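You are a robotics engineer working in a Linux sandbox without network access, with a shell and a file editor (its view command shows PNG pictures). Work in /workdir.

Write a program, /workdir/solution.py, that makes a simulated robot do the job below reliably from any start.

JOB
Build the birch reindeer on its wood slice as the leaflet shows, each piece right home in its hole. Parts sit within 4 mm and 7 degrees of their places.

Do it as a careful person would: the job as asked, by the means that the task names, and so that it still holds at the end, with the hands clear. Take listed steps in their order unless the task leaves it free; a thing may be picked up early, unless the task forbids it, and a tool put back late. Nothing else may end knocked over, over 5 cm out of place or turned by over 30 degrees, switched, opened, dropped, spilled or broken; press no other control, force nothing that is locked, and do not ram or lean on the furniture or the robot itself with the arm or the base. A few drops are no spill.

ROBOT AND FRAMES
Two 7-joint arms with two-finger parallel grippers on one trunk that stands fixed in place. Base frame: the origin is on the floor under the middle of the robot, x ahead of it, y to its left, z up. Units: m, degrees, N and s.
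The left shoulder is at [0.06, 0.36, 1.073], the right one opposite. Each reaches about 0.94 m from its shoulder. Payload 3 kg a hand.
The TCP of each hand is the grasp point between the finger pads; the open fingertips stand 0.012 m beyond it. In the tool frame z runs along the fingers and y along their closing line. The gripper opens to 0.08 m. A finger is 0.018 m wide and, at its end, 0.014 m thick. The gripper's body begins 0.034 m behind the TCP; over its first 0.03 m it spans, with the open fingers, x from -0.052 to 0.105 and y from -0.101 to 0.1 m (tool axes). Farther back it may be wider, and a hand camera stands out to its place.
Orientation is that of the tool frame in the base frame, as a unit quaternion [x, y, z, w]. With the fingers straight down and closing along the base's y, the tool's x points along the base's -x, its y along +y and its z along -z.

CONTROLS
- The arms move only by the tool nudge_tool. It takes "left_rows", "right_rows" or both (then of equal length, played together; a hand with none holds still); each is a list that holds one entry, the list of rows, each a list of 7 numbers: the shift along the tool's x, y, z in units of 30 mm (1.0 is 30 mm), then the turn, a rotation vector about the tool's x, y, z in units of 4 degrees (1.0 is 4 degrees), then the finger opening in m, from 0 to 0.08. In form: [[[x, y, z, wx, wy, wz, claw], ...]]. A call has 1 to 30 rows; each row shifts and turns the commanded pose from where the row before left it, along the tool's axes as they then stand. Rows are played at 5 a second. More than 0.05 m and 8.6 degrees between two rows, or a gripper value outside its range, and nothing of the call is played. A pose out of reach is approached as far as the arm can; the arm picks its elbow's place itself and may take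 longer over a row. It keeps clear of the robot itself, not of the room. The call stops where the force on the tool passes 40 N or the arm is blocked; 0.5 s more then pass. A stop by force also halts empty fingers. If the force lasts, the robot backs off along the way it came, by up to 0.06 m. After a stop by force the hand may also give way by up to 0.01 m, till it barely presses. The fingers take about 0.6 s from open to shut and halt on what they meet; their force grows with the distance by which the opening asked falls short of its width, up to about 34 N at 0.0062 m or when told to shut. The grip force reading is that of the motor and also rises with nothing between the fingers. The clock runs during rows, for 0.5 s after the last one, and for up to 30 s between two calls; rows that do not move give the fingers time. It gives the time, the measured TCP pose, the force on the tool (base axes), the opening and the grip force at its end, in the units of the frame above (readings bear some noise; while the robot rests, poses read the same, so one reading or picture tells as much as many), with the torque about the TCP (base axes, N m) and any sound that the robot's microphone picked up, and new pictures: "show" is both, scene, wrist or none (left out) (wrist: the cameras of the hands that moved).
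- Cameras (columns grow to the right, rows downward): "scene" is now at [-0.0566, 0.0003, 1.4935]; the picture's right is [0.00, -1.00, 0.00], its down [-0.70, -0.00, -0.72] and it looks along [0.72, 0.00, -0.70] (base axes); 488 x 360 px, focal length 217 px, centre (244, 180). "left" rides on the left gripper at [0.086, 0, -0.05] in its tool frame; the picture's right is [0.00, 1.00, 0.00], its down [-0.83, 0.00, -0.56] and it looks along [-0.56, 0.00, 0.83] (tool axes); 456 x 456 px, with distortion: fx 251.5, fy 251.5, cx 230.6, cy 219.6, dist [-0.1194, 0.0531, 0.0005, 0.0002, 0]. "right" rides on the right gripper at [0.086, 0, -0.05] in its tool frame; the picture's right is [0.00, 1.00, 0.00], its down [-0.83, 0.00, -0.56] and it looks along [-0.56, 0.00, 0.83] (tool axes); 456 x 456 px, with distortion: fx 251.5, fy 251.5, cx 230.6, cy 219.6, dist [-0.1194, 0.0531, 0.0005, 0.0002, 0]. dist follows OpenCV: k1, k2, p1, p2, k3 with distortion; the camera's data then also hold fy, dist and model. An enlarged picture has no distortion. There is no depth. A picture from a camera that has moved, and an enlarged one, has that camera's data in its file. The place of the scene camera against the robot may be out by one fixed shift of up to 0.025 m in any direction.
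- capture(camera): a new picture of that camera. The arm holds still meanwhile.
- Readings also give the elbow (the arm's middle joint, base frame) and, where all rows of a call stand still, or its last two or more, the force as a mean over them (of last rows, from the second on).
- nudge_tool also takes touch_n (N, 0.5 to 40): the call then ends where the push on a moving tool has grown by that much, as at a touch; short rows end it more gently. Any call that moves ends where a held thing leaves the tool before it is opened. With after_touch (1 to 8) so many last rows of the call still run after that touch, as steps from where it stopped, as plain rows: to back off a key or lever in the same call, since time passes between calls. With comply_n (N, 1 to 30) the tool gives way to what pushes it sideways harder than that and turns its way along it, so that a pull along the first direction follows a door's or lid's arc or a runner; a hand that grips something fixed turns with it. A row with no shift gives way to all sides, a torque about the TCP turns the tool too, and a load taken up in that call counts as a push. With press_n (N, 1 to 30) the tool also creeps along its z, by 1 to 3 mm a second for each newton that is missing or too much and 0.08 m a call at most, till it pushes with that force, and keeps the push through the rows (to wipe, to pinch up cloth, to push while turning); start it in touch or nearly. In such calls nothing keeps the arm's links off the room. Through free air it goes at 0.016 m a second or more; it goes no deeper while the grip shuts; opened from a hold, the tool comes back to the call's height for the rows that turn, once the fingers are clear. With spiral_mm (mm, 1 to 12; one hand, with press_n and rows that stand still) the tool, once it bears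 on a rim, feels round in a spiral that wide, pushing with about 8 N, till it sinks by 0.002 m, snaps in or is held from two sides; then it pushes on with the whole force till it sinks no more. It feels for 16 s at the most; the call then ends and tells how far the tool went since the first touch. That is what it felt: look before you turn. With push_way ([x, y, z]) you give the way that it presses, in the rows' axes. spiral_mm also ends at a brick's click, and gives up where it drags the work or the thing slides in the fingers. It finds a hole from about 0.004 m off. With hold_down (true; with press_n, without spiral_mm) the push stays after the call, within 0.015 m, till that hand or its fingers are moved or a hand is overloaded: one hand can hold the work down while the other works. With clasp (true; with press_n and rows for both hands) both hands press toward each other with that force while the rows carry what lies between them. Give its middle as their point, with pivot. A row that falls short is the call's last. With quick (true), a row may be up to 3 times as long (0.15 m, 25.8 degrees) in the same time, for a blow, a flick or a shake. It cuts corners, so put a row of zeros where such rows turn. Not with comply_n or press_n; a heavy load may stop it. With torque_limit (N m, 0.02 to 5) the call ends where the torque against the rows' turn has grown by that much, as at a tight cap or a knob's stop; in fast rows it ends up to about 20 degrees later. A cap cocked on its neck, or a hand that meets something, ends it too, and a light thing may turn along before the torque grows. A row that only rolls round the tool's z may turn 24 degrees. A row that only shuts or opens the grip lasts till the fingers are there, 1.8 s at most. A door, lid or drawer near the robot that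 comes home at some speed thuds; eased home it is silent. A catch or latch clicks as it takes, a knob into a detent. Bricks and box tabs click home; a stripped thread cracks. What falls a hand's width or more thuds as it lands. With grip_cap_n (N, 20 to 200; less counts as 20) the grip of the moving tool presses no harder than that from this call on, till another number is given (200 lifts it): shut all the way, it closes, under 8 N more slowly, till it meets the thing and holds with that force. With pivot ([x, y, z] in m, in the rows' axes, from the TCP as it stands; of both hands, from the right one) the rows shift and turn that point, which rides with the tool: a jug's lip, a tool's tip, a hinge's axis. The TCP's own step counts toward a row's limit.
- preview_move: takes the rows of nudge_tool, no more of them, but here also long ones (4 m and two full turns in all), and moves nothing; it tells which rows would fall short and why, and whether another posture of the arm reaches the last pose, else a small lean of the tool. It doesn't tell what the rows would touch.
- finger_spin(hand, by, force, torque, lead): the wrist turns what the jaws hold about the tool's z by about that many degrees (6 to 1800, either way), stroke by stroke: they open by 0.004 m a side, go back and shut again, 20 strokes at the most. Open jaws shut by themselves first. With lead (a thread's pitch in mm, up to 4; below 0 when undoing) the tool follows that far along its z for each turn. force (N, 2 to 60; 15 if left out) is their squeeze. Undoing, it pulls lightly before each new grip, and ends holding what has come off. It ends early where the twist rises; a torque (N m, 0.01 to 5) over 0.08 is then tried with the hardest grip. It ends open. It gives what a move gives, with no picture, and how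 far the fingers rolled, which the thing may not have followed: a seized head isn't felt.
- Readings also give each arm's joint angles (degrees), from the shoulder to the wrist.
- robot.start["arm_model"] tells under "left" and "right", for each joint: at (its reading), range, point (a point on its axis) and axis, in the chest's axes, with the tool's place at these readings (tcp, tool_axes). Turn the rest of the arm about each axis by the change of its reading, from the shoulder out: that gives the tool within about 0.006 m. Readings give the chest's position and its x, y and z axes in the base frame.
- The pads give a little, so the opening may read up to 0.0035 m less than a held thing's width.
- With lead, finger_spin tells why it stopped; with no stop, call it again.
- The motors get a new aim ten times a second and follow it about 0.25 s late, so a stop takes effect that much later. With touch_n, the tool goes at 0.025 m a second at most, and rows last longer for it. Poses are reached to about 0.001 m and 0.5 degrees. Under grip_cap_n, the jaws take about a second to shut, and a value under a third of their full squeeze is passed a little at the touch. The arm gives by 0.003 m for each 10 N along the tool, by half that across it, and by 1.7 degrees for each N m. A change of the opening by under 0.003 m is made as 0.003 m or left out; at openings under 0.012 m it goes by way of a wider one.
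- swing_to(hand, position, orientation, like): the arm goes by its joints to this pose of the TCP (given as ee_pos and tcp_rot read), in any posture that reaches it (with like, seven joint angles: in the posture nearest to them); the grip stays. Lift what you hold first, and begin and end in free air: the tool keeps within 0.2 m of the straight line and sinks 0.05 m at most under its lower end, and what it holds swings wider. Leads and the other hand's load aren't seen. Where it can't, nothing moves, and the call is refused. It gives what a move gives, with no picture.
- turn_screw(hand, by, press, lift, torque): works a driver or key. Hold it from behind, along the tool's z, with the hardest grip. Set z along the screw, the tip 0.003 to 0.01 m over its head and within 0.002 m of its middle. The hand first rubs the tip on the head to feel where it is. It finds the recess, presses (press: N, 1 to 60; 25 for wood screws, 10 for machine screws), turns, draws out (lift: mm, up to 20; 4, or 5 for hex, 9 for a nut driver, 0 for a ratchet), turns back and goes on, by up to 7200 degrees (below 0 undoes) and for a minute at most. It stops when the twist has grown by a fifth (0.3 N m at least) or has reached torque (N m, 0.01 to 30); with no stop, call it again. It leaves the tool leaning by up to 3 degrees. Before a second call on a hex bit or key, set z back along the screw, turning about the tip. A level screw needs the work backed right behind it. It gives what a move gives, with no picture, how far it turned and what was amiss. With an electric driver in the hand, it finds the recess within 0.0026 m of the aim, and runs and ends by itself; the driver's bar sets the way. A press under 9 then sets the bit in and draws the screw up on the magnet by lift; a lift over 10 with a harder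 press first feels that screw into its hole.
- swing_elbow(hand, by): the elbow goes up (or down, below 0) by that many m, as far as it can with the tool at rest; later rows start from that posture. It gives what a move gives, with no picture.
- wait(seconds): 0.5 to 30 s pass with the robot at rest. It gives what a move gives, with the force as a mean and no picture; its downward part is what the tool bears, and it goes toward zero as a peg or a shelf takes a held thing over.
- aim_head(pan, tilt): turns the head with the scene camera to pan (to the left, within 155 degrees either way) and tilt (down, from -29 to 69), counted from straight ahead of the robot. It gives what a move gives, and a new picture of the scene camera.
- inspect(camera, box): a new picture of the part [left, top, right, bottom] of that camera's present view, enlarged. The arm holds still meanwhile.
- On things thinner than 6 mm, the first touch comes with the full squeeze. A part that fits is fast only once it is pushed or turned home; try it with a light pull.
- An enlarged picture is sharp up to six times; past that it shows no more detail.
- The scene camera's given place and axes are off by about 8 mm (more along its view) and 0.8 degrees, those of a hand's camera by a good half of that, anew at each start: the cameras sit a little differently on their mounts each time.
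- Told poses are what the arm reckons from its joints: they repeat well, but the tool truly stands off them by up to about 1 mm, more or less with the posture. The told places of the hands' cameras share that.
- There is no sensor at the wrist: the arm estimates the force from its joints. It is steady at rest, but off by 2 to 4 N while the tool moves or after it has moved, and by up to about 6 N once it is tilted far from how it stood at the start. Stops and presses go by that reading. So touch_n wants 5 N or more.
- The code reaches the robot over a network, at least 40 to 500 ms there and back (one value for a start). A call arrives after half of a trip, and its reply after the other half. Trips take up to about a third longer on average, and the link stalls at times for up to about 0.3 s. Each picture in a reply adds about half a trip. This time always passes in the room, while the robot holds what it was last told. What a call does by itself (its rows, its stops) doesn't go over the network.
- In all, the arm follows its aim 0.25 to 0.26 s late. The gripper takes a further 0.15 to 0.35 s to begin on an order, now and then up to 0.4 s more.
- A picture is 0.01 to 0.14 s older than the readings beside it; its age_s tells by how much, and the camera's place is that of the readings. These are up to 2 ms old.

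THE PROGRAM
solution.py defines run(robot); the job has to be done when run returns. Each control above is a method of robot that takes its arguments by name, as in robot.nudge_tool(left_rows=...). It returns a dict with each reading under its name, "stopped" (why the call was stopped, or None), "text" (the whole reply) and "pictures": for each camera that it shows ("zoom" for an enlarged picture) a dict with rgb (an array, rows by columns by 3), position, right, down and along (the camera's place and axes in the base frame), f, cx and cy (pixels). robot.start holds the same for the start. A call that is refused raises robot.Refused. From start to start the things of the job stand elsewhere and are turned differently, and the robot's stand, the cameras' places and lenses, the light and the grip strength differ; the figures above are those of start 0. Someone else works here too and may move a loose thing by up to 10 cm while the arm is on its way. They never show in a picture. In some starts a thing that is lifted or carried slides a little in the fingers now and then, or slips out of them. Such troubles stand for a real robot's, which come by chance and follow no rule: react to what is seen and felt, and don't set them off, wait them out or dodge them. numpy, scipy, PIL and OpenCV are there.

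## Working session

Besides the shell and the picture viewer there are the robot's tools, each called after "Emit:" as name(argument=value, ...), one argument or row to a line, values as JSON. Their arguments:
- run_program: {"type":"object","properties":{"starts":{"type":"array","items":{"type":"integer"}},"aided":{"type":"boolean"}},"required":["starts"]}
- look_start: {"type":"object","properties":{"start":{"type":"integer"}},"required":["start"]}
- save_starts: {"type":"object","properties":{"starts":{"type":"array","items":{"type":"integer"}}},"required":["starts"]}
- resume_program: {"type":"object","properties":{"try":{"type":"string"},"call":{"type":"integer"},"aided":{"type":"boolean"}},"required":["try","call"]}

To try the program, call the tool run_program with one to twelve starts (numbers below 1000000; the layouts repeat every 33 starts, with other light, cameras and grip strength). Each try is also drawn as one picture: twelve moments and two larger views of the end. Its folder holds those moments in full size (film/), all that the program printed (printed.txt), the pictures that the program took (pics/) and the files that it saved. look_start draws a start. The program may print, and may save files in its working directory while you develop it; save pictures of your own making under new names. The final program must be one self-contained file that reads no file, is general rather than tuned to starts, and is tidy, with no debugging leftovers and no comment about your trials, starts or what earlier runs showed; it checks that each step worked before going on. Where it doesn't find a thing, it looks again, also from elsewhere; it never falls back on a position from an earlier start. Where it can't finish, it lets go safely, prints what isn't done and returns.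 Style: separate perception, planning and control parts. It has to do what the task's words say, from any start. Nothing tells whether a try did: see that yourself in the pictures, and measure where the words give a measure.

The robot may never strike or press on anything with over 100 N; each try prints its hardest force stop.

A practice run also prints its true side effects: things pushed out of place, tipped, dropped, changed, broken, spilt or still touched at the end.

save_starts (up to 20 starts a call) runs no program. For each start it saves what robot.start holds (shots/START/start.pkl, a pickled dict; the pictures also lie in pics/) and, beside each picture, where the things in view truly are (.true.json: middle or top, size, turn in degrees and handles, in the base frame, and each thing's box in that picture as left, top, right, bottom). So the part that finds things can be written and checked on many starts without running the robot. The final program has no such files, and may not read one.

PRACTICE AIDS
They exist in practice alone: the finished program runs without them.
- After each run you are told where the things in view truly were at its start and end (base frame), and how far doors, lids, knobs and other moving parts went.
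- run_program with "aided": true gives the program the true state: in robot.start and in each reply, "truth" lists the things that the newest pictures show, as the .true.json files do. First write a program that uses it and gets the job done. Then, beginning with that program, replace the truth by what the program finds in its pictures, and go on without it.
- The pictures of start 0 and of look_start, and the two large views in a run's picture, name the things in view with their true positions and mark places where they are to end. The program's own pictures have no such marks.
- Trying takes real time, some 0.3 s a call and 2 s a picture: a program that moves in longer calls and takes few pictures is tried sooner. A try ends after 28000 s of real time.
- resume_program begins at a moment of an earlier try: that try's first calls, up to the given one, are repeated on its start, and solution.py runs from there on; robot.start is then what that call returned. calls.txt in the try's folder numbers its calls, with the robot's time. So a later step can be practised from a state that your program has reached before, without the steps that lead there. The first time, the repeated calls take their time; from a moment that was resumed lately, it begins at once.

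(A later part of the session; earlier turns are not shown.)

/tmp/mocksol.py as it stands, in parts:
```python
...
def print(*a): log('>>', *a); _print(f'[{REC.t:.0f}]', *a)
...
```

```bash
cd /workdir && cat src/60_job.py
```

```text
# ======================================================================================
# The job
# ======================================================================================

GATE = 2 * MM               # how far before its hole a part is lined up
LEAST_SUPPORT = 0.42        # below this a sighting is not believed
PROUD_LIMIT = 2.5 * MM      # a part that stands farther out of its hole is pushed home
SWAY_LIMIT = 3 * MM         # a body that has swayed farther on its legs is set straight
GROPING = [(0, 0), (0, 0), (0, 1.2), (0, -1.2), (1.2, 0), (-1.2, 0)]       # the aim in mm after so many misses


@dataclass
class Fault:
    """How a part in its hole is out of its place."""
    proud: float = 0.0
    twist: float = 0.0
    sway: np.ndarray = field(default_factory=lambda: np.zeros(3))


class Builder:
    """Carries out the leaflet's steps, checks each, and starts over from what it sees when one goes wrong."""

    def __init__(self, robot):
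        self.rig = Rig(robot)
        self.world = World(*self.rig.hands)
        self.prepared = self.approved = False
        self.pushes = collections.Counter()     # how often each part has had to be pushed home

    @property
    def open_seats(self):
        return [seat for seat in SEATS if seat not in self.world.built]

    @property
    def holder(self):
        return next((hand for hand in self.world.hands if hand.load), None)

    def work(self):
        setbacks = collections.Counter()
        while not self.approved and sum(setbacks.values()) < 36 and max(setbacks.values(), default=0) < 12:
            try:
                if not self.prepared:
                    self.prepare()
                elif setbacks:
                    self.take_stock(setbacks[len(self.world.built)])
                if not (self.world.built or self.holder):
                    self.lay_out()
                while self.open_seats:
                    self.add(self.open_seats[0])
                self.approve()
            except Trouble as trouble:
                print(f"Setback: {trouble}.")
                setbacks[len(self.world.built)] += 1

    def wind_up(self):
        """Lets go safely, draws the hands back and tells how things stand."""
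        for hand in sorted(self.world.hands, key=lambda h: bool(h.load)):
            try:
                if hand.load:
                    self.put_down(hand)
                self.park(hand)
            except Trouble as trouble:
                print(f"Not done: clearing the {hand.name} hand, as {trouble}.")
        if self.approved:
            print("The reindeer is built, and every piece was seen in its place.")
        else:
            print("Not done:", ", ".join(seat.kind.name for seat in self.open_seats) or "the final check")

    # ---------- moving about ----------

    def travel(self, hand, goal, floor=0.11):
        """Goes to a goal, and higher up if the robot refuses the way."""
        for rise in (0, 0.08):
            with contextlib.suppress(Refusal):
                return self.rig.follow(hand, self.clear_way(hand, goal, floor + rise))
        return self.rig.follow(hand, self.clear_way(hand, goal, 0.3))

    def clear_way(self, hand, goal, floor):
        """A route to a goal. The other hand makes way if it has to and is empty."""
        world, other = self.world, self.world.other(hand)
        try:
            return plan_route(world, hand, goal, floor)
        except NoRoute:
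            if other.load or is_parked(world, other):
                raise
        self.rig.follow(other, plan_route(world, other, parking(world, other), floor))
        return plan_route(world, hand, goal, floor)

    def visit(self, hand, goals, floor=0.11):
        """Goes to those of the goals in turn to which there is a free way, and yields at each."""
        for goal in goals:
            with contextlib.suppress(NoRoute):
                self.travel(hand, goal, floor)
                yield hand

    def go_to_any(self, hand, goals):
        """Goes to the first of the goals to which there is a free way, and tells whether there was one."""
        return next(self.visit(hand, goals), None) is not None

    @contextlib.contextmanager
    def trying(self, tool):
        """Notes a tool pose as one to be avoided, if what is done with it goes wrong."""
        try:
            yield
        except Trouble:
            self.world.shunned.append(tool)
            raise

    def park(self, hand, floor=0.11):
        if not hand.load:
            if not is_parked(self.world, hand):
                self.travel(hand, parking(self.world, hand), floor)
            self.rig.set_fingers(hand, FULLY_OPEN)

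    def take(self, hand, tool, grip):
        """Comes in along the fingers and shuts them on a part; backs out again if that does not feel right."""
        before = tool @ shift(z=-APPROACH)
        self.rig.glide(hand, before, 8 * MM)
        try:
            if self.rig.home_in(hand, tool, tool[:3, 3], tool[:3, 2], (8 * MM, 3 * MM), touch_n=12) > 2.2 * MM:
                raise Trouble(f"something keeps the {hand.name} hand from its goal")
            self.rig.set_fingers(hand, 0.0)
            if not max(0.0 if grip.rough else grip.width - 5 * MM, 2 * MM) < hand.opening < grip.width + 2 * MM:
                raise Trouble(f"the fingers shut to {hand.opening / MM:.1f} mm, not to {grip.width / MM:.0f} mm")
        except Trouble:
            self.rig.set_fingers(hand, grip.opening)
            self.rig.glide(hand, before, 8 * MM)
            raise

    def let_go(self, hand, opening):
        hand.load = None
        self.rig.set_fingers(hand, opening)
        if hand.opening < opening - 3 * MM:
            self.rig.play(hand, [self.rig.aim[hand]], rest=4)
        with contextlib.suppress(NoRoute):
            self.rig.glide(hand, self.rig.aim[hand] @ shift(z=-APPROACH), 8 * MM, rest=3)

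    # ---------- finding things ----------

    def prepare(self):
        """Finds the slice, tunes both cameras on it, and finds all else."""
        world = self.world
        views = self.look_over_table()
        survey = world.survey([view for _, view in views])
        found = survey.find({SLICE: 1})
        if not found:
            raise Trouble("the wood slice is not to be seen")
        world.slice, world.clutter = found[0], survey.clutter(found)
        poses = [self.tune_camera(hand) for hand in world.hands]
        world.slice.pose = twisted(poses[0], difference(*poses) / 2)
        world.table = world.slice.position[2] - SLICE_HEIGHT
        self.find_parts([replace(view, mount=hand.mount) for hand, view in views])
        footprints = np.concatenate([t.points[:, :2] for t in world.things() if t.kind is not ANTLER])
        world.extent = np.array([footprints.min(0), footprints.max(0)])
        self.prepared = True

    def look_over_table(self):
        views, floor = [], TALLEST + 0.02
        for hand in self.world.hands:
            self.park(self.world.other(hand), floor)
            self.rig.set_fingers(hand, FULLY_OPEN)
            for _ in self.visit(hand, survey_stations(self.world, hand), floor):
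                views.append((hand, self.rig.wide_picture(hand)))
        return views

    def tune_camera(self, hand):
        """Learns how a camera sits on its hand from views of the slice, and gives the slice's pose."""
        world = self.world
        self.park(world.other(hand))
        tools = varied(plan_outlooks(world, hand, world.slice.position, (0.18, 0.24), 45 * MM, 6), 6)
        views = [self.rig.close_up(hand, world.slice.points, 15 * MM) for _ in self.visit(hand, tools)]
        pose = world.slice.pose
        for search, leeway in ((measure_strayed, UNTUNED_LEEWAY), (measure, ARMS_LEEWAY)):
            sightings = {view: search([EdgeFinder(view, [])], SLICE, pose, leeway) for view in views}
            sightings = {view: sighting for view, sighting in sightings.items() if sighting.support > LEAST_SUPPORT}
            if len(sightings) < 4:
                raise Trouble(f"the {hand.name} camera shows the slice too seldom")
            mount, pose, misfit = calibrate(list(sightings), list(sightings.values()))
            views = [replace(view, mount=mount) for view in views]
        if misfit > 0.8 * MM:
            raise Trouble(f"the {hand.name} camera's views of the slice disagree by {misfit / MM:.1f} mm")
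        hand.mount, world.slice.pose = mount, pose
        return pose

    def find_parts(self, views):
        world, survey = self.world, self.world.survey(views)
        wanted = {kind: kind.count - sum(t.kind is kind for t in world.reindeer) for kind in KINDS}
        world.loose = survey.find(wanted, world.reindeer, world.refuted)
        for part in world.loose:
            if (pose := part.kind.at_rest(part.pose, world.ground_under(part.position))) is not None:
                part.pose = part.kind.tidied(pose)
        world.clutter = survey.clutter(world.things())
        if not len(world.foreign) and len(world.loose) == sum(wanted.values()):
            world.foreign = world.clutter

    def take_stock(self, failures):
        """After a setback: finds out anew where the reindeer is, what is on it, and where the loose parts are."""
        world = self.world
        if self.holder:
            with contextlib.suppress(NoRoute):
                self.park(world.other(self.holder))
            if failures < 3:
                self.back_away(self.holder)
                self.mend(self.find_reindeer(world.other(self.holder)))
                return
            self.put_down(self.holder)
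        if failures % 4 == 0:
            world.foreign = np.zeros((0, 3))        # a part may have been taken for clutter
        views = [view for _, view in self.look_over_table()]
        faults = self.find_reindeer(world.hands[failures % 2], views)
        self.find_parts(views)
        self.mend(faults)

    def back_away(self, hand):
        """Takes a loaded hand up and towards its shoulder, out of the other camera's way."""
        inward = unit((hand.arm.shoulder - self.world.slice.position) * (1, 1, 0))
        spot = self.world.slice.position + 0.16 * inward + 0.2 * Z
        self.go_to_any(hand, [frame(attitude[:3, :3], spot) for attitude in (hand.tool, DOWN)])

    def find_reindeer(self, hand, wide_views=()):
        world = self.world
        self.park(world.other(hand))
        self.rig.set_fingers(hand, FULLY_OPEN)
        if not wide_views:
            tools = varied(plan_outlooks(world, hand, world.slice.position, (0.4,), 80 * MM, lowest=50), 3)
            wide_views = [self.rig.wide_picture(hand) for _ in self.visit(hand, tools, 0.2)]
        for found in world.survey(wide_views).find({SLICE: 1}):
            offset = (found.position - world.slice.position) * (1, 1, 0)
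            if np.linalg.norm(offset) > 8 * MM:
                world.move_together(world.reindeer, moved(world.slice.pose, offset))
        return self.review(hand)

    def review(self, hand):
        """Looks at the reindeer from two sides and brings the list of its parts up to date. Gives their faults."""
        world, views, faults = self.world, self.look_at_reindeer(hand), {}
        if any(seat.kind is BODY for seat in world.built):
            self.recheck_slice(views)
        for seat in self.open_seats:
            seen = self.sight(seat, world.settled_in(seat), views)
            if seen.samples < 40 or seen.support < 0.55:
                break
            world.built[seat] = Thing(seat.kind, seen.pose)
            print(f"The {seat.kind.name} is in its hole after all.")
        hidden_neck = any(seat.kind is HEAD for seat in world.built)
        for seat in [seat for seat in SEATS if seat in world.built and not (seat.kind is NECK and hidden_neck)]:
            faults[seat] = self.check(seat, views) if world.bears(seat) else None
            if faults[seat] is None:
                print(f"The {seat.kind.name} is no longer in its place.")
                del world.built[seat], faults[seat]
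        return faults

    def look_at_reindeer(self, hand):
        """Finds where the reindeer stands as a whole, and gives views of it that agree with that."""
        world, views = self.world, []
        for _ in self.visit(hand, plan_review(world, hand)):
            firm = [t for t in world.reindeer if t.kind in (SLICE, LEG, BODY)]
            shown = world.reindeer + [world.place_of(seat) for seat in self.open_seats[:1]]
            view = self.rig.close_up(hand, np.concatenate([t.points for t in shown]), 20 * MM)
            finder = EdgeFinder(view, world.blockers(firm) + (self.holder.held.solids if self.holder else []))
            base = joined(firm)
            seen = (measure([finder], base.kind, base.pose, GUIDE_LEEWAY) if views
                    else measure_turned([finder], base.kind, base.pose, GUIDE_LEEWAY, base.pose))
            if seen.support > 0.35:
                if not views:
                    world.move_together(world.reindeer, seen.pose)
                views.append(replace(view, tool=world.slice.pose @ inverse(seen.pose) @ view.tool))
        if not views:
            raise Trouble("the slice and what stands on it are not to be seen where they were")
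        return views

    def recheck_slice(self, views):
        """Measures the slice by itself, as the body can sway over it on its legs."""
        world = self.world
        finders = [EdgeFinder(view, world.blockers([world.slice])) for view in views]
        seen = measure_strayed(finders, SLICE, world.slice.pose, STANDING_LEEWAY)
        if seen.support > 0.55:
            world.slice.pose = moved(world.slice.pose, (seen.pose[:3, 3] - world.slice.position) * (1, 1, 0))

    def sight(self, seat, part, views):
        """Measures a part that is thought to be in its seat. The head may have turned, and the body swayed."""
        if seat.kind is HEAD:
            finders = [EdgeFinder(view, self.world.blockers(self.world.borne_by(part))) for view in views]
            return measure_turned(finders, HEAD, part.pose, WOBBLE_LEEWAY.about(part.pose), frame(None, part.tip))
        finders = [EdgeFinder(view, self.world.blockers([part])) for view in views]
        seen = measure(finders, seat.kind, part.pose, SEATED_LEEWAY.about(part.pose))
        if seat.kind is BODY and seen.support < 0.6:
            return max(seen, measure_strayed(finders, BODY, part.pose, STANDING_LEEWAY), key=lambda s: s.support)
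        return seen

    def check(self, seat, views):
        """What is amiss with a part in its hole; None if it is not there."""
        world = self.world
        part, place = world.built[seat], world.place_of(seat)
        seen = self.sight(seat, part, views)
        if seen.samples < 25:
            return Fault()
        if seen.support < 0.3:
            return None
        world.move_together(world.borne_by(part), seen.pose)
        offset, twist = part.tip - place.tip, heading(part.pose[:3, 0] @ place.pose[:3, :3])
        return Fault(offset @ place.pose[:3, 2], twist * (not seat.kind.spins), offset * (1, 1, 0) * (seat.kind is BODY))
< truncated lines 303-346 >
...self.put_down(self.holder)
        tried = []
        while not self.holder and len(tried) < 6:
            part, transfer = plan_fetch(self.world, seat)
            if part and not np.isfinite(transfer.cost):
                self.study(part)
                part, transfer = plan_fetch(self.world, seat)
            if not np.isfinite(transfer.cost):
                raise Trouble(f"no way was found to bring the {seat.kind.name} to its place" if part
                              else f"no {seat.kind.name} is to be seen")
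            self.fetch(part, transfer)
            tried.append(transfer.tool)
        if not self.holder:
            self.world.shunned += tried
            raise Trouble(f"the {seat.kind.name} could not be taken up")
        self.put_in(self.holder, seat)
        print(f"The {seat.kind.name} is in.")

    def fetch(self, part, transfer):
        """Takes up a part. Ends with empty hands if it lies otherwise than thought, or has to be moved first."""
        world, rig = self.world, self.rig
        hand, planned = transfer.hand, part.pose
        self.park(world.other(hand))
        rig.set_fingers(hand, transfer.grip.opening)
        with self.trying(transfer.tool):
            self.examine(hand, part, transfer.tool @ shift(z=-APPROACH))
            tool = part.kind.aligned(part.pose, planned) @ inverse(planned) @ transfer.tool
            room = Space(world, [part]).room(hand.hulls, tool, hand.arm.spines(hand.joints[None])[0], 2 * MM)
            if not near(tool, transfer.tool, 6 * MM, 6) or min(room) < 0:
                return
            if transfer.push is not None:
                self.push_along(hand, part, tool, transfer.push)
                return
            self.take(hand, tool, transfer.grip)
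        world.loose.remove(part)
        hand.load, hand.origin = centred(part.at(inverse(hand.tool)), transfer.grip), part
        rig.push(hand, LIFT * transfer.grip.way_up(tool), 6 * MM)
        for grip in transfer.passes:
            self.pass_on(self.holder, grip)
        if transfer.stopover is not None:
            self.put_down(hand, transfer.stopover)

    def push_along(self, hand, part, tool, offset):
        """Sets the fingers behind a part and slides it over the table."""
        try:
            self.rig.home_in(hand, tool, tool[:3, 3], tool[:3, 2], (8 * MM,), touch_n=12)
            self.rig.glide(hand, moved(self.rig.aim[hand], offset + PUSH_GAP * unit(offset)), 4 * MM, touch_n=15)
            part.pose = moved(part.pose, offset)
        finally:
            self.rig.push(hand, -PUSH_GAP * unit(offset), 4 * MM)
            self.let_go(hand, self.rig.claw[hand])

    def hover(self, hand, wish):
        """Brings a load over a place to leave it. Gives it as it is to lie there, and how far to feel the way down."""
        tool = plan_put_down(self.world, hand, wish)
        part = hand.load.at(tool)
        drop = (19 if part.kind in BLOCKS and abs(part.pose[2, 2]) > 0.9 else 3) * MM
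        self.travel(hand, moved(tool, (drop + 20 * MM) * Z))
        return part, drop

    def put_down(self, hand, wish=None):
        """Sets what a hand holds on the table, or back into its block. If it turns out to sit otherwise in the
        fingers than was thought, the hand's pose is planned anew."""
        world, rig, assumed = self.world, self.rig, hand.load.pose
        part, drop = self.hover(hand, wish)
        with contextlib.suppress(Trouble):
            self.look_at_load(hand)
        self.park(world.other(hand))
        if not near(assumed, hand.load.pose, 5 * MM, 4):
            part, drop = self.hover(hand, part.pose)
        over = moved(part.pose @ inverse(hand.load.pose), drop * Z)
        with contextlib.suppress(Trouble):
            rig.home_in(hand, over, part.tip + drop * Z, -Z, (6 * MM, 3 * MM), touch_n=10)
            rig.glide(hand, moved(rig.aim[hand], -drop * Z), 1.3 * MM, touch_n=8)
        world.loose.append(part)
        self.let_go(hand, hand.grip.opening if hand.load else FULLY_OPEN)

    def pass_on(self, giver, grip):
        """Has the other hand take a part over by a given grip."""
        world, taker = self.world, self.world.other(giver)
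        self.park(taker)
        self.travel(giver, plan_meeting(world, giver, grip))
        self.look_at_load(giver)
        self.rig.set_fingers(taker, grip.opening)
        self.travel(taker, giver.held.pose @ grip.pose @ shift(z=-APPROACH))
        finder = EdgeFinder(self.rig.close_up(taker, giver.held.points, 10 * MM), world.blockers())
        seen = measure([finder], giver.load.kind, giver.held.pose, PASSING_LEEWAY.about(giver.tool))
        if seen.support < 0.35:
            raise Trouble(f"the {taker.name} camera does not show the {giver.load.kind.name} in the other hand")
        self.take(taker, seen.pose @ grip.pose, grip)
        taker.load, taker.origin = centred(Thing(giver.load.kind, inverse(taker.tool) @ seen.pose), grip), giver.origin
        self.let_go(giver, giver.grip.opening)
        self.park(giver)

    def side_views(self, holder, points, count, guides=()):
        """So many pictures by the other hand of these points of a load, each from where it adds most."""
        witness, views = self.world.other(holder), []
        self.rig.set_fingers(witness, FULLY_OPEN)
        while len(views) < count and self.go_to_any(witness, plan_witness(self.world, holder, guides, views)[:12]):
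            views.append(self.rig.close_up(witness, points, 8 * MM))
        return views

    def joint_views(self, hand, points, error):
        """Pictures of these points by a hand, and by the other hand if the error of its arm is known."""
        views = [self.rig.close_up(hand, points, 8 * MM)]
        return views + ([] if error is None else [self.rig.close_up(self.world.other(hand), points, 8 * MM).shifted(error)])

    def look_at_load(self, hand):
        self.weigh_up(hand, self.side_views(hand, hand.held.points, 1) + [self.rig.close_up(hand, hand.held.points, 8 * MM)])

    def weigh_up(self, hand, views):
        """Measures how a part sits in the fingers."""
        seen = measure_held([EdgeFinder(view, self.world.blockers()) for view in views], hand.held, hand.tool, hand.load_leeway)
        if seen.support < 0.35:
            raise Trouble(f"the pictures do not show how the {hand.load.kind.name} sits in the fingers")
        hand.load = Thing(hand.load.kind, inverse(hand.tool) @ seen.pose)

    def find_guides(self, hand, seat, views):
        """Measures the built parts that show where a seat is. Gives them as one thing, its leeway and what may hide it."""
        world, guides = self.world, self.world.guides(seat)
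        guide, blockers = joined(guides), world.blockers(guides) + hand.held.solids
        leeway = WOBBLE_LEEWAY.about(guide.pose) if seat.parent is HEAD else GUIDE_LEEWAY
        seen = measure([EdgeFinder(view, blockers) for view in views], guide.kind, guide.pose, leeway)
        if seen.support < LEAST_SUPPORT:
            raise Trouble(f"the {guide.kind.name} is not where it was")
        world.move_together(world.riding_on(guides[0]), seen.pose)
        return Thing(guide.kind, seen.pose), leeway, blockers

    def line_up(self, hand, seat):
        """Measures a seat and the part for it in the same pictures, from three sides for a snug fit. Gives the
        error of the other arm where that has come to stand, if the pictures tell it."""
        world, site = self.world, self.world.site(seat, hand)
        others = self.side_views(hand, site, 1 + seat.snug, world.guides(seat))
        own, errors = self.rig.close_up(hand, site, 8 * MM), {}
        guide, leeway, blockers = self.find_guides(hand, seat, [own])
        mouth = world.place_of(seat).mouth
        for view in others:
            also = measure([EdgeFinder(view, blockers)], guide.kind, guide.pose, replace(leeway, shifts=ARMS_LEEWAY.shifts))
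            if also.support > LEAST_SUPPORT:
                errors[view] = mouth - apply(also.pose @ inverse(guide.pose), mouth)
        self.weigh_up(hand, [own] + [view.shifted(error) for view, error in errors.items()])
        if not errors:
            return None
        subjects = (guide, leeway, blockers), (hand.held, hand.load_leeway, world.blockers())
        (guide_pose, load_pose), errors = fit_together(own, errors, subjects)
        world.move_together(world.riding_on(world.guides(seat)[0]), guide_pose)
        hand.load.pose = inverse(hand.tool) @ load_pose
        return errors.get(others[-1])

    def put_in(self, hand, seat):
        """Brings a held part before its hole, lines it up by sight, slides it home and lets go."""
        world, misses = self.world, 0
        for _ in range(len(GROPING)):
            place = world.place_of(seat)
            stand, = plan_stands(Space(world), hand, place, [hand.grip], True)
            if not np.isfinite(stand.cost):
                raise Trouble(f"the {seat.kind.name} cannot be put in as it is held")
            turned = frame((inverse(place.pose) @ stand.tool @ hand.load.pose)[:3, :3])
            self.park(world.other(hand))
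            with self.trying(stand.tool):
                self.travel(hand, plan_peek(world, hand, seat, moved(stand.tool, (seat.kind.entry + GATE) * place.pose[:3, 2])))
            error = self.line_up(hand, seat)
            home = world.place_of(seat).pose @ at_mm(*GROPING[misses]) @ turned @ inverse(hand.load.pose)
            if near(home, stand.tool, 7 * MM, 5):
                if self.slide_in(hand, seat, home, error):
                    break
                misses += 1
        else:
            raise Trouble(f"the {seat.kind.name} does not go into its hole")
        world.built[seat] = part = world.settled_in(seat)
        self.let_go(hand, hand.grip.opening)
        fault = self.check(seat, self.joint_views(hand, part.points, error))
        if fault is None:
            del world.built[seat]
            raise Trouble(f"the {seat.kind.name} is not in its hole")
        self.mend({seat: fault})

    def slide_in(self, hand, seat, home, error):
        """Slides a part into its hole in short stages; backs out and gives False if it does not enter."""
        rig, place = self.rig, self.world.place_of(seat)
        out, entry = place.pose[:3, 2], seat.kind.entry
        gate = moved(home, (entry + GATE) * out)
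        over = moved(gate, max(8 * MM, (hand.tool[:3, 3] - gate[:3, 3]) @ out) * out)
        rig.play(hand, line(rig.aim[hand], over, 8 * MM, 2.0))
        for _ in range(3 if seat.snug else 1):
            if rig.home_in(hand, gate, place.mouth, -out, np.array((7, 4.5, 3, 1.5) if seat.snug else (5, 2)) * MM) < 0.65 * MM:
                break
        aim, depth = rig.aim[hand], -GATE
        stages = np.linspace(4.5 * MM, entry - SHORT_OF_HOME * out[2], int(entry / (6 * MM)) + 1)
        try:
            for count, stage in enumerate(stages):
                rig.glide(hand, moved(aim, -(GATE + stage) * out), 1.3 * MM)
                if seat.snug and count < 2:
                    depth = 0.0
                    if not self.has_entered(hand, seat, error, stage / 2):
                        break
                depth = entry - (hand.tool[:3, 3] - home[:3, 3]) @ out
                if stage - depth > 2 * MM:
                    break
        except Trouble:
            if not hand.load:
                raise
        if depth < 5 * MM:
            rig.glide(hand, over, 2.5 * MM)
            return False
        rig.push(hand, max(0.0, (hand.tool[:3, 3] - rig.aim[hand][:3, 3]) @ out - 0.5 * MM) * out, 2 * MM)
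        return True

    def has_entered(self, hand, seat, error, depth):
        """Whether pictures show the part's plug so deep in the hole, rather than pushing the work away or giving way."""
        views = self.joint_views(hand, self.world.site(seat, hand), error)
        self.find_guides(hand, seat, views)
        self.weigh_up(hand, views)
        place = self.world.place_of(seat)
        offset = (hand.held.tip - place.mouth) @ place.pose[:3, :3]
        return np.hypot(offset[0], offset[1]) < 1 * MM + depth / 2 and offset[2] < -depth

    def mend(self, faults, final=False):
        """Corrects the first part that is not right home or not straight, and gives its seat if there is one."""
        for seat, fault in sorted(faults.items(), key=lambda item: item[0].kind is LEG):
            twisted_head = seat.kind is HEAD and abs(fault.twist) > (2 if final else 6)
            if fault.proud > PROUD_LIMIT or twisted_head or (final and np.linalg.norm(fault.sway) > SWAY_LIMIT):
                self.correct(seat, fault)
                return seat
        return None

    def correct(self, seat, fault):
        """Takes hold of a part in its hole, if a free hand can reach it, to set it straight and push it home.
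        The joints' play takes up some of a push, so each goes farther than the one before."""
        world, part = self.world, self.world.built[seat]
        hand, handle, grip, tool = plan_correction(world, part)
        if tool is None:
            return
        self.park(world.other(hand))
        self.rig.set_fingers(hand, grip.opening)
        self.travel(hand, tool @ shift(z=-APPROACH))
        finder = EdgeFinder(self.rig.close_up(hand, handle.points, 10 * MM), world.blockers([handle]))
        error = measure([finder], handle.kind, handle.pose, ARMS_LEEWAY).pose @ inverse(handle.pose)
        self.take(hand, error @ tool, grip)
        axis = error @ frame(part.pose[:3, :3], part.tip)
        down = shift(z=-max(0.0, fault.proud - SHORT_OF_HOME))
        change = shift(*-fault.sway) @ axis @ down @ turn(Z, -fault.twist) @ inverse(axis)
        self.pushes[seat] += 1
        beyond = -2 * MM * min(self.pushes[seat], 3) * (fault.proud > PROUD_LIMIT) * axis[:3, 2]
        try:
            self.rig.play(hand, line(self.rig.aim[hand], moved(change @ self.rig.aim[hand], beyond), 0.7 * MM, 0.7), rest=2)
            world.move_together(world.borne_by(part), change @ part.pose)
        finally:
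            self.let_go(hand, grip.opening)

    def approve(self):
        """Looks the finished reindeer over, and mends what is not right home or not straight."""
        world = self.world
        for attempt in range(4):
            hand = sorted(world.hands, key=lambda h: np.linalg.norm(h.arm.shoulder - world.slice.position))[attempt % 2]
            self.park(world.other(hand))
            self.rig.set_fingers(hand, FULLY_OPEN)
            faults = self.review(hand)
            if self.open_seats:
                raise Trouble("a part has come off again")
            wrong = self.mend(faults, final=True)
            if not wrong:
                self.approved = True
                return
        raise Trouble(f"the {wrong.kind.name} does not stay right in its place")


def run(robot):
    builder = Builder(robot)
    try:
        builder.work()
    finally:
        builder.wind_up()
```

```bash
cd /workdir && sed -n 300,350p src/60_job.py; cat mont.py; sed -n 625,705p runs/046_start226/calls.txt | cut -c1-110
```

```text
        world.move_together(world.borne_by(part), seen.pose)
        offset, twist = part.tip - place.tip, heading(part.pose[:3, 0] @ place.pose[:3, :3])
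        return Fault(offset @ place.pose[:3, 2], twist * (not seat.kind.spins), offset * (1, 1, 0) * (seat.kind is BODY))

    def look_closely(self, hand, part):
        return self.rig.close_up(hand, part.points, (20 if part.kind in PINS else 14) * MM)

    def examine(self, hand, part, tool):
        """Measures a loose part from one side and from the tool pose at which the hand then waits."""
        views = [self.look_closely(hand, part)] if self.go_to_any(hand, plan_side_looks(self.world, hand, tool)) else []
        self.travel(hand, tool)
        self.verify(part, views + [self.look_closely(hand, part)])

    def study(self, part):
        """Measures a loose part from wherever it can be seen."""
        hand, tools = plan_study(self.world, part)
        self.park(self.world.other(hand))
        self.rig.set_fingers(hand, FULLY_OPEN)
        views = [self.look_closely(hand, part) for _ in self.visit(hand, tools)]
        if views:
            self.verify(part, views)

    def verify(self, part, views):
        """Corrects the pose of a loose part by close views of it. It has to be there still in the last."""
        world, kind = self.world, part.kind
        finders = [EdgeFinder(view, world.blockers([part])) for view in views]
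        seen = measure_loose(finders, part, world.ground_under(part.position))
        if seen.support < LEAST_SUPPORT:
            world.refuted.append(part)
        latest = fit(finders[-1:], kind, seen.pose, seen.pose, STILL_LEEWAY)
        if seen.support < LEAST_SUPPORT or (latest.samples > 15 and latest.support < 0.35):
            raise Trouble(f"the {kind.name} is not where it was")
        part.pose = kind.tidied(seen.pose)

    # ---------- one step of the leaflet ----------

    def lay_out(self):
        """Decides which way the reindeer faces, and moves out what it would hem in."""
        world = self.world
        world.slice.pose, hemmed_in = plan_facing(world)
        for part, _ in itertools.product(hemmed_in, range(5)):
            if part in world.loose and np.isfinite((transfer := plan_rescue(world, part)).cost):
                self.fetch(part, transfer)

    def add(self, seat):
        if self.holder and self.holder.load.kind is not seat.kind:
            self.put_down(self.holder)
        tried = []
        while not self.holder and len(tried) < 6:
            part, transfer = plan_fetch(self.world, seat)
            if part and not np.isfinite(transfer.cost):
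import sys, cv2, numpy as np
# usage: mont.py out cols scale files...
out=sys.argv[1]; cols=int(sys.argv[2]); sc=float(sys.argv[3]); fs=sys.argv[4:]
ims=[cv2.imread(f) for f in fs]
ims=[cv2.resize(i,None,fx=sc,fy=sc,interpolation=cv2.INTER_CUBIC if sc>=1 else cv2.INTER_AREA) for i in ims]
h=max(i.shape[0] for i in ims); w=max(i.shape[1] for i in ims)
rows=(len(ims)+cols-1)//cols
M=np.zeros((rows*h,cols*w,3),np.uint8)
for k,i in enumerate(ims):
    r,c=divmod(k,cols); M[r*h:r*h+i.shape[0],c*w:c*w+i.shape[1]]=i
    cv2.putText(M,'/'.join(fs[k].split('/')[-3::2])[-30:],(c*w+3,r*h+12),cv2.FONT_HERSHEY_SIMPLEX,0.4,(0,255,255),1)
cv2.imwrite(out,M)
625 975.9 s nudge_tool
626 976.7 s nudge_tool
627 980.2 s nudge_tool
628 981.4 s nudge_tool
629 984.1 s nudge_tool
630 985.4 s nudge_tool
631 987.1 s swing_to
632 989.5 s swing_to
633 991.6 s nudge_tool
634 993.2 s nudge_tool
635 994.7 s nudge_tool
636 996.4 s swing_to
637 998.6 s swing_to
638 1000.7 s nudge_tool
639 1000.8 s inspect
640 1001.9 s swing_to
641 1003.3 s nudge_tool
642 1003.3 s inspect
643 1006.1 s swing_to
644 1007.5 s nudge_tool
645 1007.5 s inspect
646 1008.5 s swing_to
647 1009.9 s nudge_tool
648 1010.0 s inspect
649 1012.0 s nudge_tool
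650 1013.8 s nudge_tool
651 1015.5 s swing_to
652 1016.9 s nudge_tool
653 1016.9 s inspect
654 1019.0 s swing_to
655 1021.1 s nudge_tool
656 1021.1 s inspect
657 1023.8 s swing_to
658 1026.4 s swing_to
659 1027.7 s nudge_tool
660 1027.8 s inspect
661 1029.0 s swing_to
662 1030.4 s nudge_tool
663 1030.5 s inspect
664 1031.9 s swing_to
665 1033.3 s nudge_tool
666 1033.3 s inspect
667 1035.8 s swing_to
668 1038.2 s swing_to
669 1039.5 s nudge_tool
670 1041.5 s swing_to
671 1042.9 s nudge_tool
672 1043.0 s inspect
673 1044.2 s swing_to
674 1045.6 s nudge_tool
675 1045.6 s inspect
676 1047.9 s swing_to
677 1050.0 s nudge_tool
678 1050.1 s inspect
679 1053.1 s swing_to
680 1056.1 s swing_to
681 1057.4 s nudge_tool
682 1057.5 s inspect
683 1058.9 s swing_to
684 1060.3 s nudge_tool
685 1060.3 s inspect
686 1064.5 s swing_to
687 1066.0 s swing_to
688 1067.4 s nudge_tool
689 1067.4 s inspect
690 1069.4 s swing_to
691 1071.1 s swing_to
692 1072.5 s nudge_tool
693 1072.5 s inspect
694 1086.0 s nudge_tool
695 1088.0 s swing_to
696 1089.4 s nudge_tool
697 1089.4 s inspect
698 1090.5 s swing_to
699 1091.9 s nudge_tool
700 1091.9 s inspect
701 1094.4 s nudge_tool
702 1096.4 s swing_to
703 1098.5 s swing_to
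704 1099.9 s nudge_tool
705 1101.2 s nudge_tool
```

```bash
cd /workdir && P=runs/046_start226/pics; python mont.py /tmp/m.png 3 0.9 $P/639_zoom.png $P/642_zoom.png $P/645_zoom.png $P/648_zoom.png $P/697_zoom.png $P/700_zoom.png
```

```text
[ WARN:0@0.012] global loadsave.cpp:275 findDecoder imread_('runs/046_start226/pics/639_zoom.png'): can't open/read file: check file path/integrity
[ WARN:0@0.012] global loadsave.cpp:275 findDecoder imread_('runs/046_start226/pics/642_zoom.png'): can't open/read file: check file path/integrity
[ WARN:0@0.012] global loadsave.cpp:275 findDecoder imread_('runs/046_start226/pics/645_zoom.png'): can't open/read file: check file path/integrity
[ WARN:0@0.012] global loadsave.cpp:275 findDecoder imread_('runs/046_start226/pics/648_zoom.png'): can't open/read file: check file path/integrity
[ WARN:0@0.020] global loadsave.cpp:275 findDecoder imread_('runs/046_start226/pics/700_zoom.png'): can't open/read file: check file path/integrity
Traceback (most recent call last):
  File "/workdir/mont.py", line 5, in <module>
    ims=[cv2.resize(i,None,fx=sc,fy=sc,interpolation=cv2.INTER_CUBIC if sc>=1 else cv2.INTER_AREA) for i in ims]
         ~~~~~~~~~~^^^^^^^^^^^^^^^^^^^^^^^^^^^^^^^^^^^^^^^^^^^^^^^^^^^^^^^^^^^^^^^^^^^^^^^^^^^^^^^
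cv2.error: OpenCV(4.12.0) /io/opencv/modules/imgproc/src/resize.cpp:4208: error: (-215:Assertion failed) !ssize.empty() in function 'resize'
```

View /tmp/m.png

```text
The path /tmp/m.png does not exist. Please provide a valid path.
```

```bash
cd /workdir && P=runs/046_start226/pics; ls $P/*.png | sed 's/.*\///; s/_zoom.png//' | sort -n | tr '\n' ' '; ls runs/046_start226 runs/046_start226/film; cat $P/697_zoom.json
```

```text
000_left.png 000_right.png 000_scene.png 009 012 017 021 024 032 036 039 044 048 057 062 066 070 076 080 089 094 097 103 107 112 123 127 142 143 155 156 168 169 177 180 195 196 208 209 218 221 235 236 248 249 256 260 274 275 286 287 298 301 316 317 329 330 339 342 356 357 370 371 380 384 397 400 401 410 411 413 414 420 421 431 434 447 448 465 466 474 478 484 487 491 494 497 504 507 510 514 517 521 526 534 539 552 553 564 565 575 578 592 593 599 619 622 623 637 638 640 641 646 647 657 660 674 675 694 697 701 704 709 712 716 719 722 728 731 734 738 742 746 750 754 757 766 769 774 777 780 786 789 792 796 799 806 809 815 818 823 826 830 833 836 842 845 848 852 855 860 864 872 876 881 884 888 891 894 901 904 907 911 914 921 924 927 931 936 939 943 946 949 955 958 961 965 968 972 976 984 989 993 996 1000 1003 1006 1012 1015 1018 1022 1025 1033 1036 1040 1043 1048 1051 1055 1058 1061 1067 1070 1073 1077 1081 1085 1089 1097 1100 1105 1108 1112 1115 1118 1124 1128 1131 1135 1138 1145 1148 1152 1155 1161 1164 1168 1171 1175 1181 1184 1187 1191 1194 1198 1202 1205 1210 1218 1221 1226 1229 1232 1238 1241 1244 1248 1251 1258 1261 1265 1270 1274 1277 1282 1285 1288 1294 1297 1300 1304 1307 1311 1315 1318 1323 runs/046_start226:
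calls.txt
film
film.png
pics
printed.txt
solution.py

runs/046_start226/film:
00_0s.png
01_46s.png
02_95s.png
03_197s.png
04_309s.png
05_479s.png
06_692s.png
07_856s.png
08_1060s.png
09_1383s.png
10_1705s.png
11_2079s.png
{"position": [0.5198, 0.0655, 0.8675], "right": [-0.0431, 0.999, 0.0014], "down": [0.6506, 0.027, 0.7588], "along": [0.7582, 0.0336, -0.6512], "f": 616.8, "cx": 242.5, "cy": 193.2, "age_s": 0.017}
```

```bash
cd /workdir && cat > dev/picmap.py <<'E'
import sys,glob,re
def picmap(run):
    calls=[l.split() for l in open(f'runs/{run}/calls.txt') if l.strip() and l.split()[0].isdigit()]
    ins=[(int(c[0]),float(c[1])) for c in calls if c[3] in('inspect','capture')]
    pics=sorted(int(re.search(r'/(\d+)_zoom',f).group(1)) for f in glob.glob(f'runs/{run}/pics/*_zoom.png'))
    return ins,pics
if __name__=='__main__':
    ins,pics=picmap(sys.argv[1]); print(len(ins),len(pics))
    a,b=map(int,sys.argv[2:4])
    print([(c,t,p) for (c,t),p in zip(ins,pics) if a<=c<=b])
E
python dev/picmap.py 046_start226 560 760; head -5 runs/046_start226/calls.txt
```

```text
273 273
[(566, 897.2, 619), (569, 900.6, 622), (570, 900.6, 623), (583, 916.8, 637), (584, 916.8, 638), (586, 918.9, 640), (587, 919.0, 641), (592, 925.7, 646), (593, 925.8, 647), (603, 946.4, 657), (606, 948.8, 660), (619, 969.2, 674), (620, 969.3, 675), (639, 1000.8, 694), (642, 1003.3, 697), (645, 1007.5, 701), (648, 1010.0, 704), (653, 1016.9, 709), (656, 1021.1, 712), (660, 1027.8, 716), (663, 1030.5, 719), (666, 1033.3, 722), (672, 1043.0, 728), (675, 1045.6, 731), (678, 1050.1, 734), (682, 1057.5, 738), (685, 1060.3, 742), (689, 1067.4, 746), (693, 1072.5, 750), (697, 1089.4, 754), (700, 1091.9, 757), (709, 1105.8, 766), (712, 1110.0, 769), (716, 1116.7, 774), (719, 1120.8, 777), (722, 1125.1,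 780), (728, 1136.0, 786), (731, 1138.6, 789), (734, 1141.6, 792), (738, 1149.0, 796), (741, 1151.7, 799), (748, 1164.9, 806), (751, 1169.6, 809), (756, 1189.2, 815), (759, 1192.3, 818)]
1 2.2 s swing_to
2 4.4 s nudge_tool
3 5.1 s nudge_tool
4 7.1 s swing_to
5 8.4 s swing_to
```

```bash
cd /workdir && P=runs/046_start226/pics; python mont.py /tmp/m.png 3 0.9 $P/657_zoom.png $P/694_zoom.png $P/697_zoom.png $P/754_zoom.png $P/757_zoom.png $P/818_zoom.png
```

```text
(no output)
```

View /tmp/m.png

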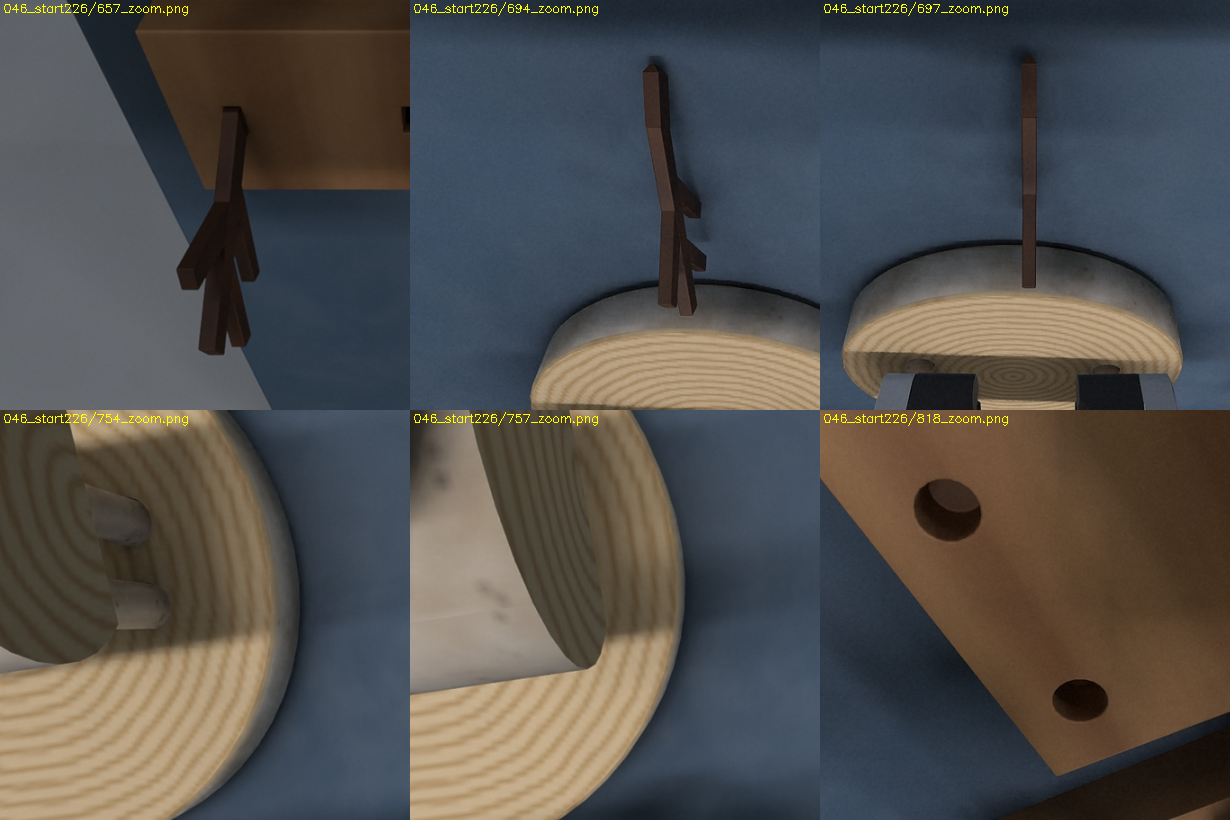

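```bash
cd /workdir && P=runs/046_start226/pics; python mont.py /tmp/m.png 3 0.9 $P/660_zoom.png $P/674_zoom.png $P/675_zoom.png $P/701_zoom.png $P/704_zoom.png $P/709_zoom.png $P/712_zoom.png $P/716_zoom.png $P/719_zoom.png; for i in 657 660 674 675 694 697; do cat $P/${i}_zoom.json; echo; done
```

```text
{"position": [0.7543, -0.2524, 0.8909], "right": [-0.0047, 1.0, 0.0023], "down": [0.6093, 0.0011, 0.7929], "along": [0.7929, 0.0052, -0.6093], "f": 704.9, "cx": 511.0, "cy": 308.1, "age_s": 0.033}
{"position": [0.7544, -0.307, 0.861], "right": [-0.0032, 1.0, -0.0002], "down": [0.61, 0.0021, 0.7924], "along": [0.7924, 0.0024, -0.61], "f": 627.1, "cx": 241.5, "cy": 188.9, "age_s": 0.032}
{"position": [0.3901, 0.326, 0.8773], "right": [0.5, 0.6667, -0.5528], "down": [0.7158, 0.0412, 0.6971], "along": [0.4876, -0.7442, -0.4565], "f": 1412.8, "cx": 304.2, "cy": -301.9, "age_s": 0.036}
{"position": [0.5371, 0.0703, 0.8397], "right": [-0.0039, 1.0, -0.0018], "down": [0.6138, 0.0038, 0.7894], "along": [0.7894, 0.002, -0.6138], "f": 394.9, "cx": 244.0, "cy": 58.5, "age_s": 0.046}
{"position": [0.5175, 0.1202, 0.8977], "right": [-0.0427, 0.9991, 0.0017], "down": [0.6506, 0.0265, 0.759], "along": [0.7582, 0.0335, -0.6511], "f": 709.5, "cx": 514.1, "cy": 300.9, "age_s": 0.038}
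{"position": [0.5198, 0.0655, 0.8675], "right": [-0.0431, 0.999, 0.0014], "down": [0.6506, 0.027, 0.7588], "along": [0.7582, 0.0336, -0.6512], "f": 616.8, "cx": 242.5, "cy": 193.2, "age_s": 0.017}
```

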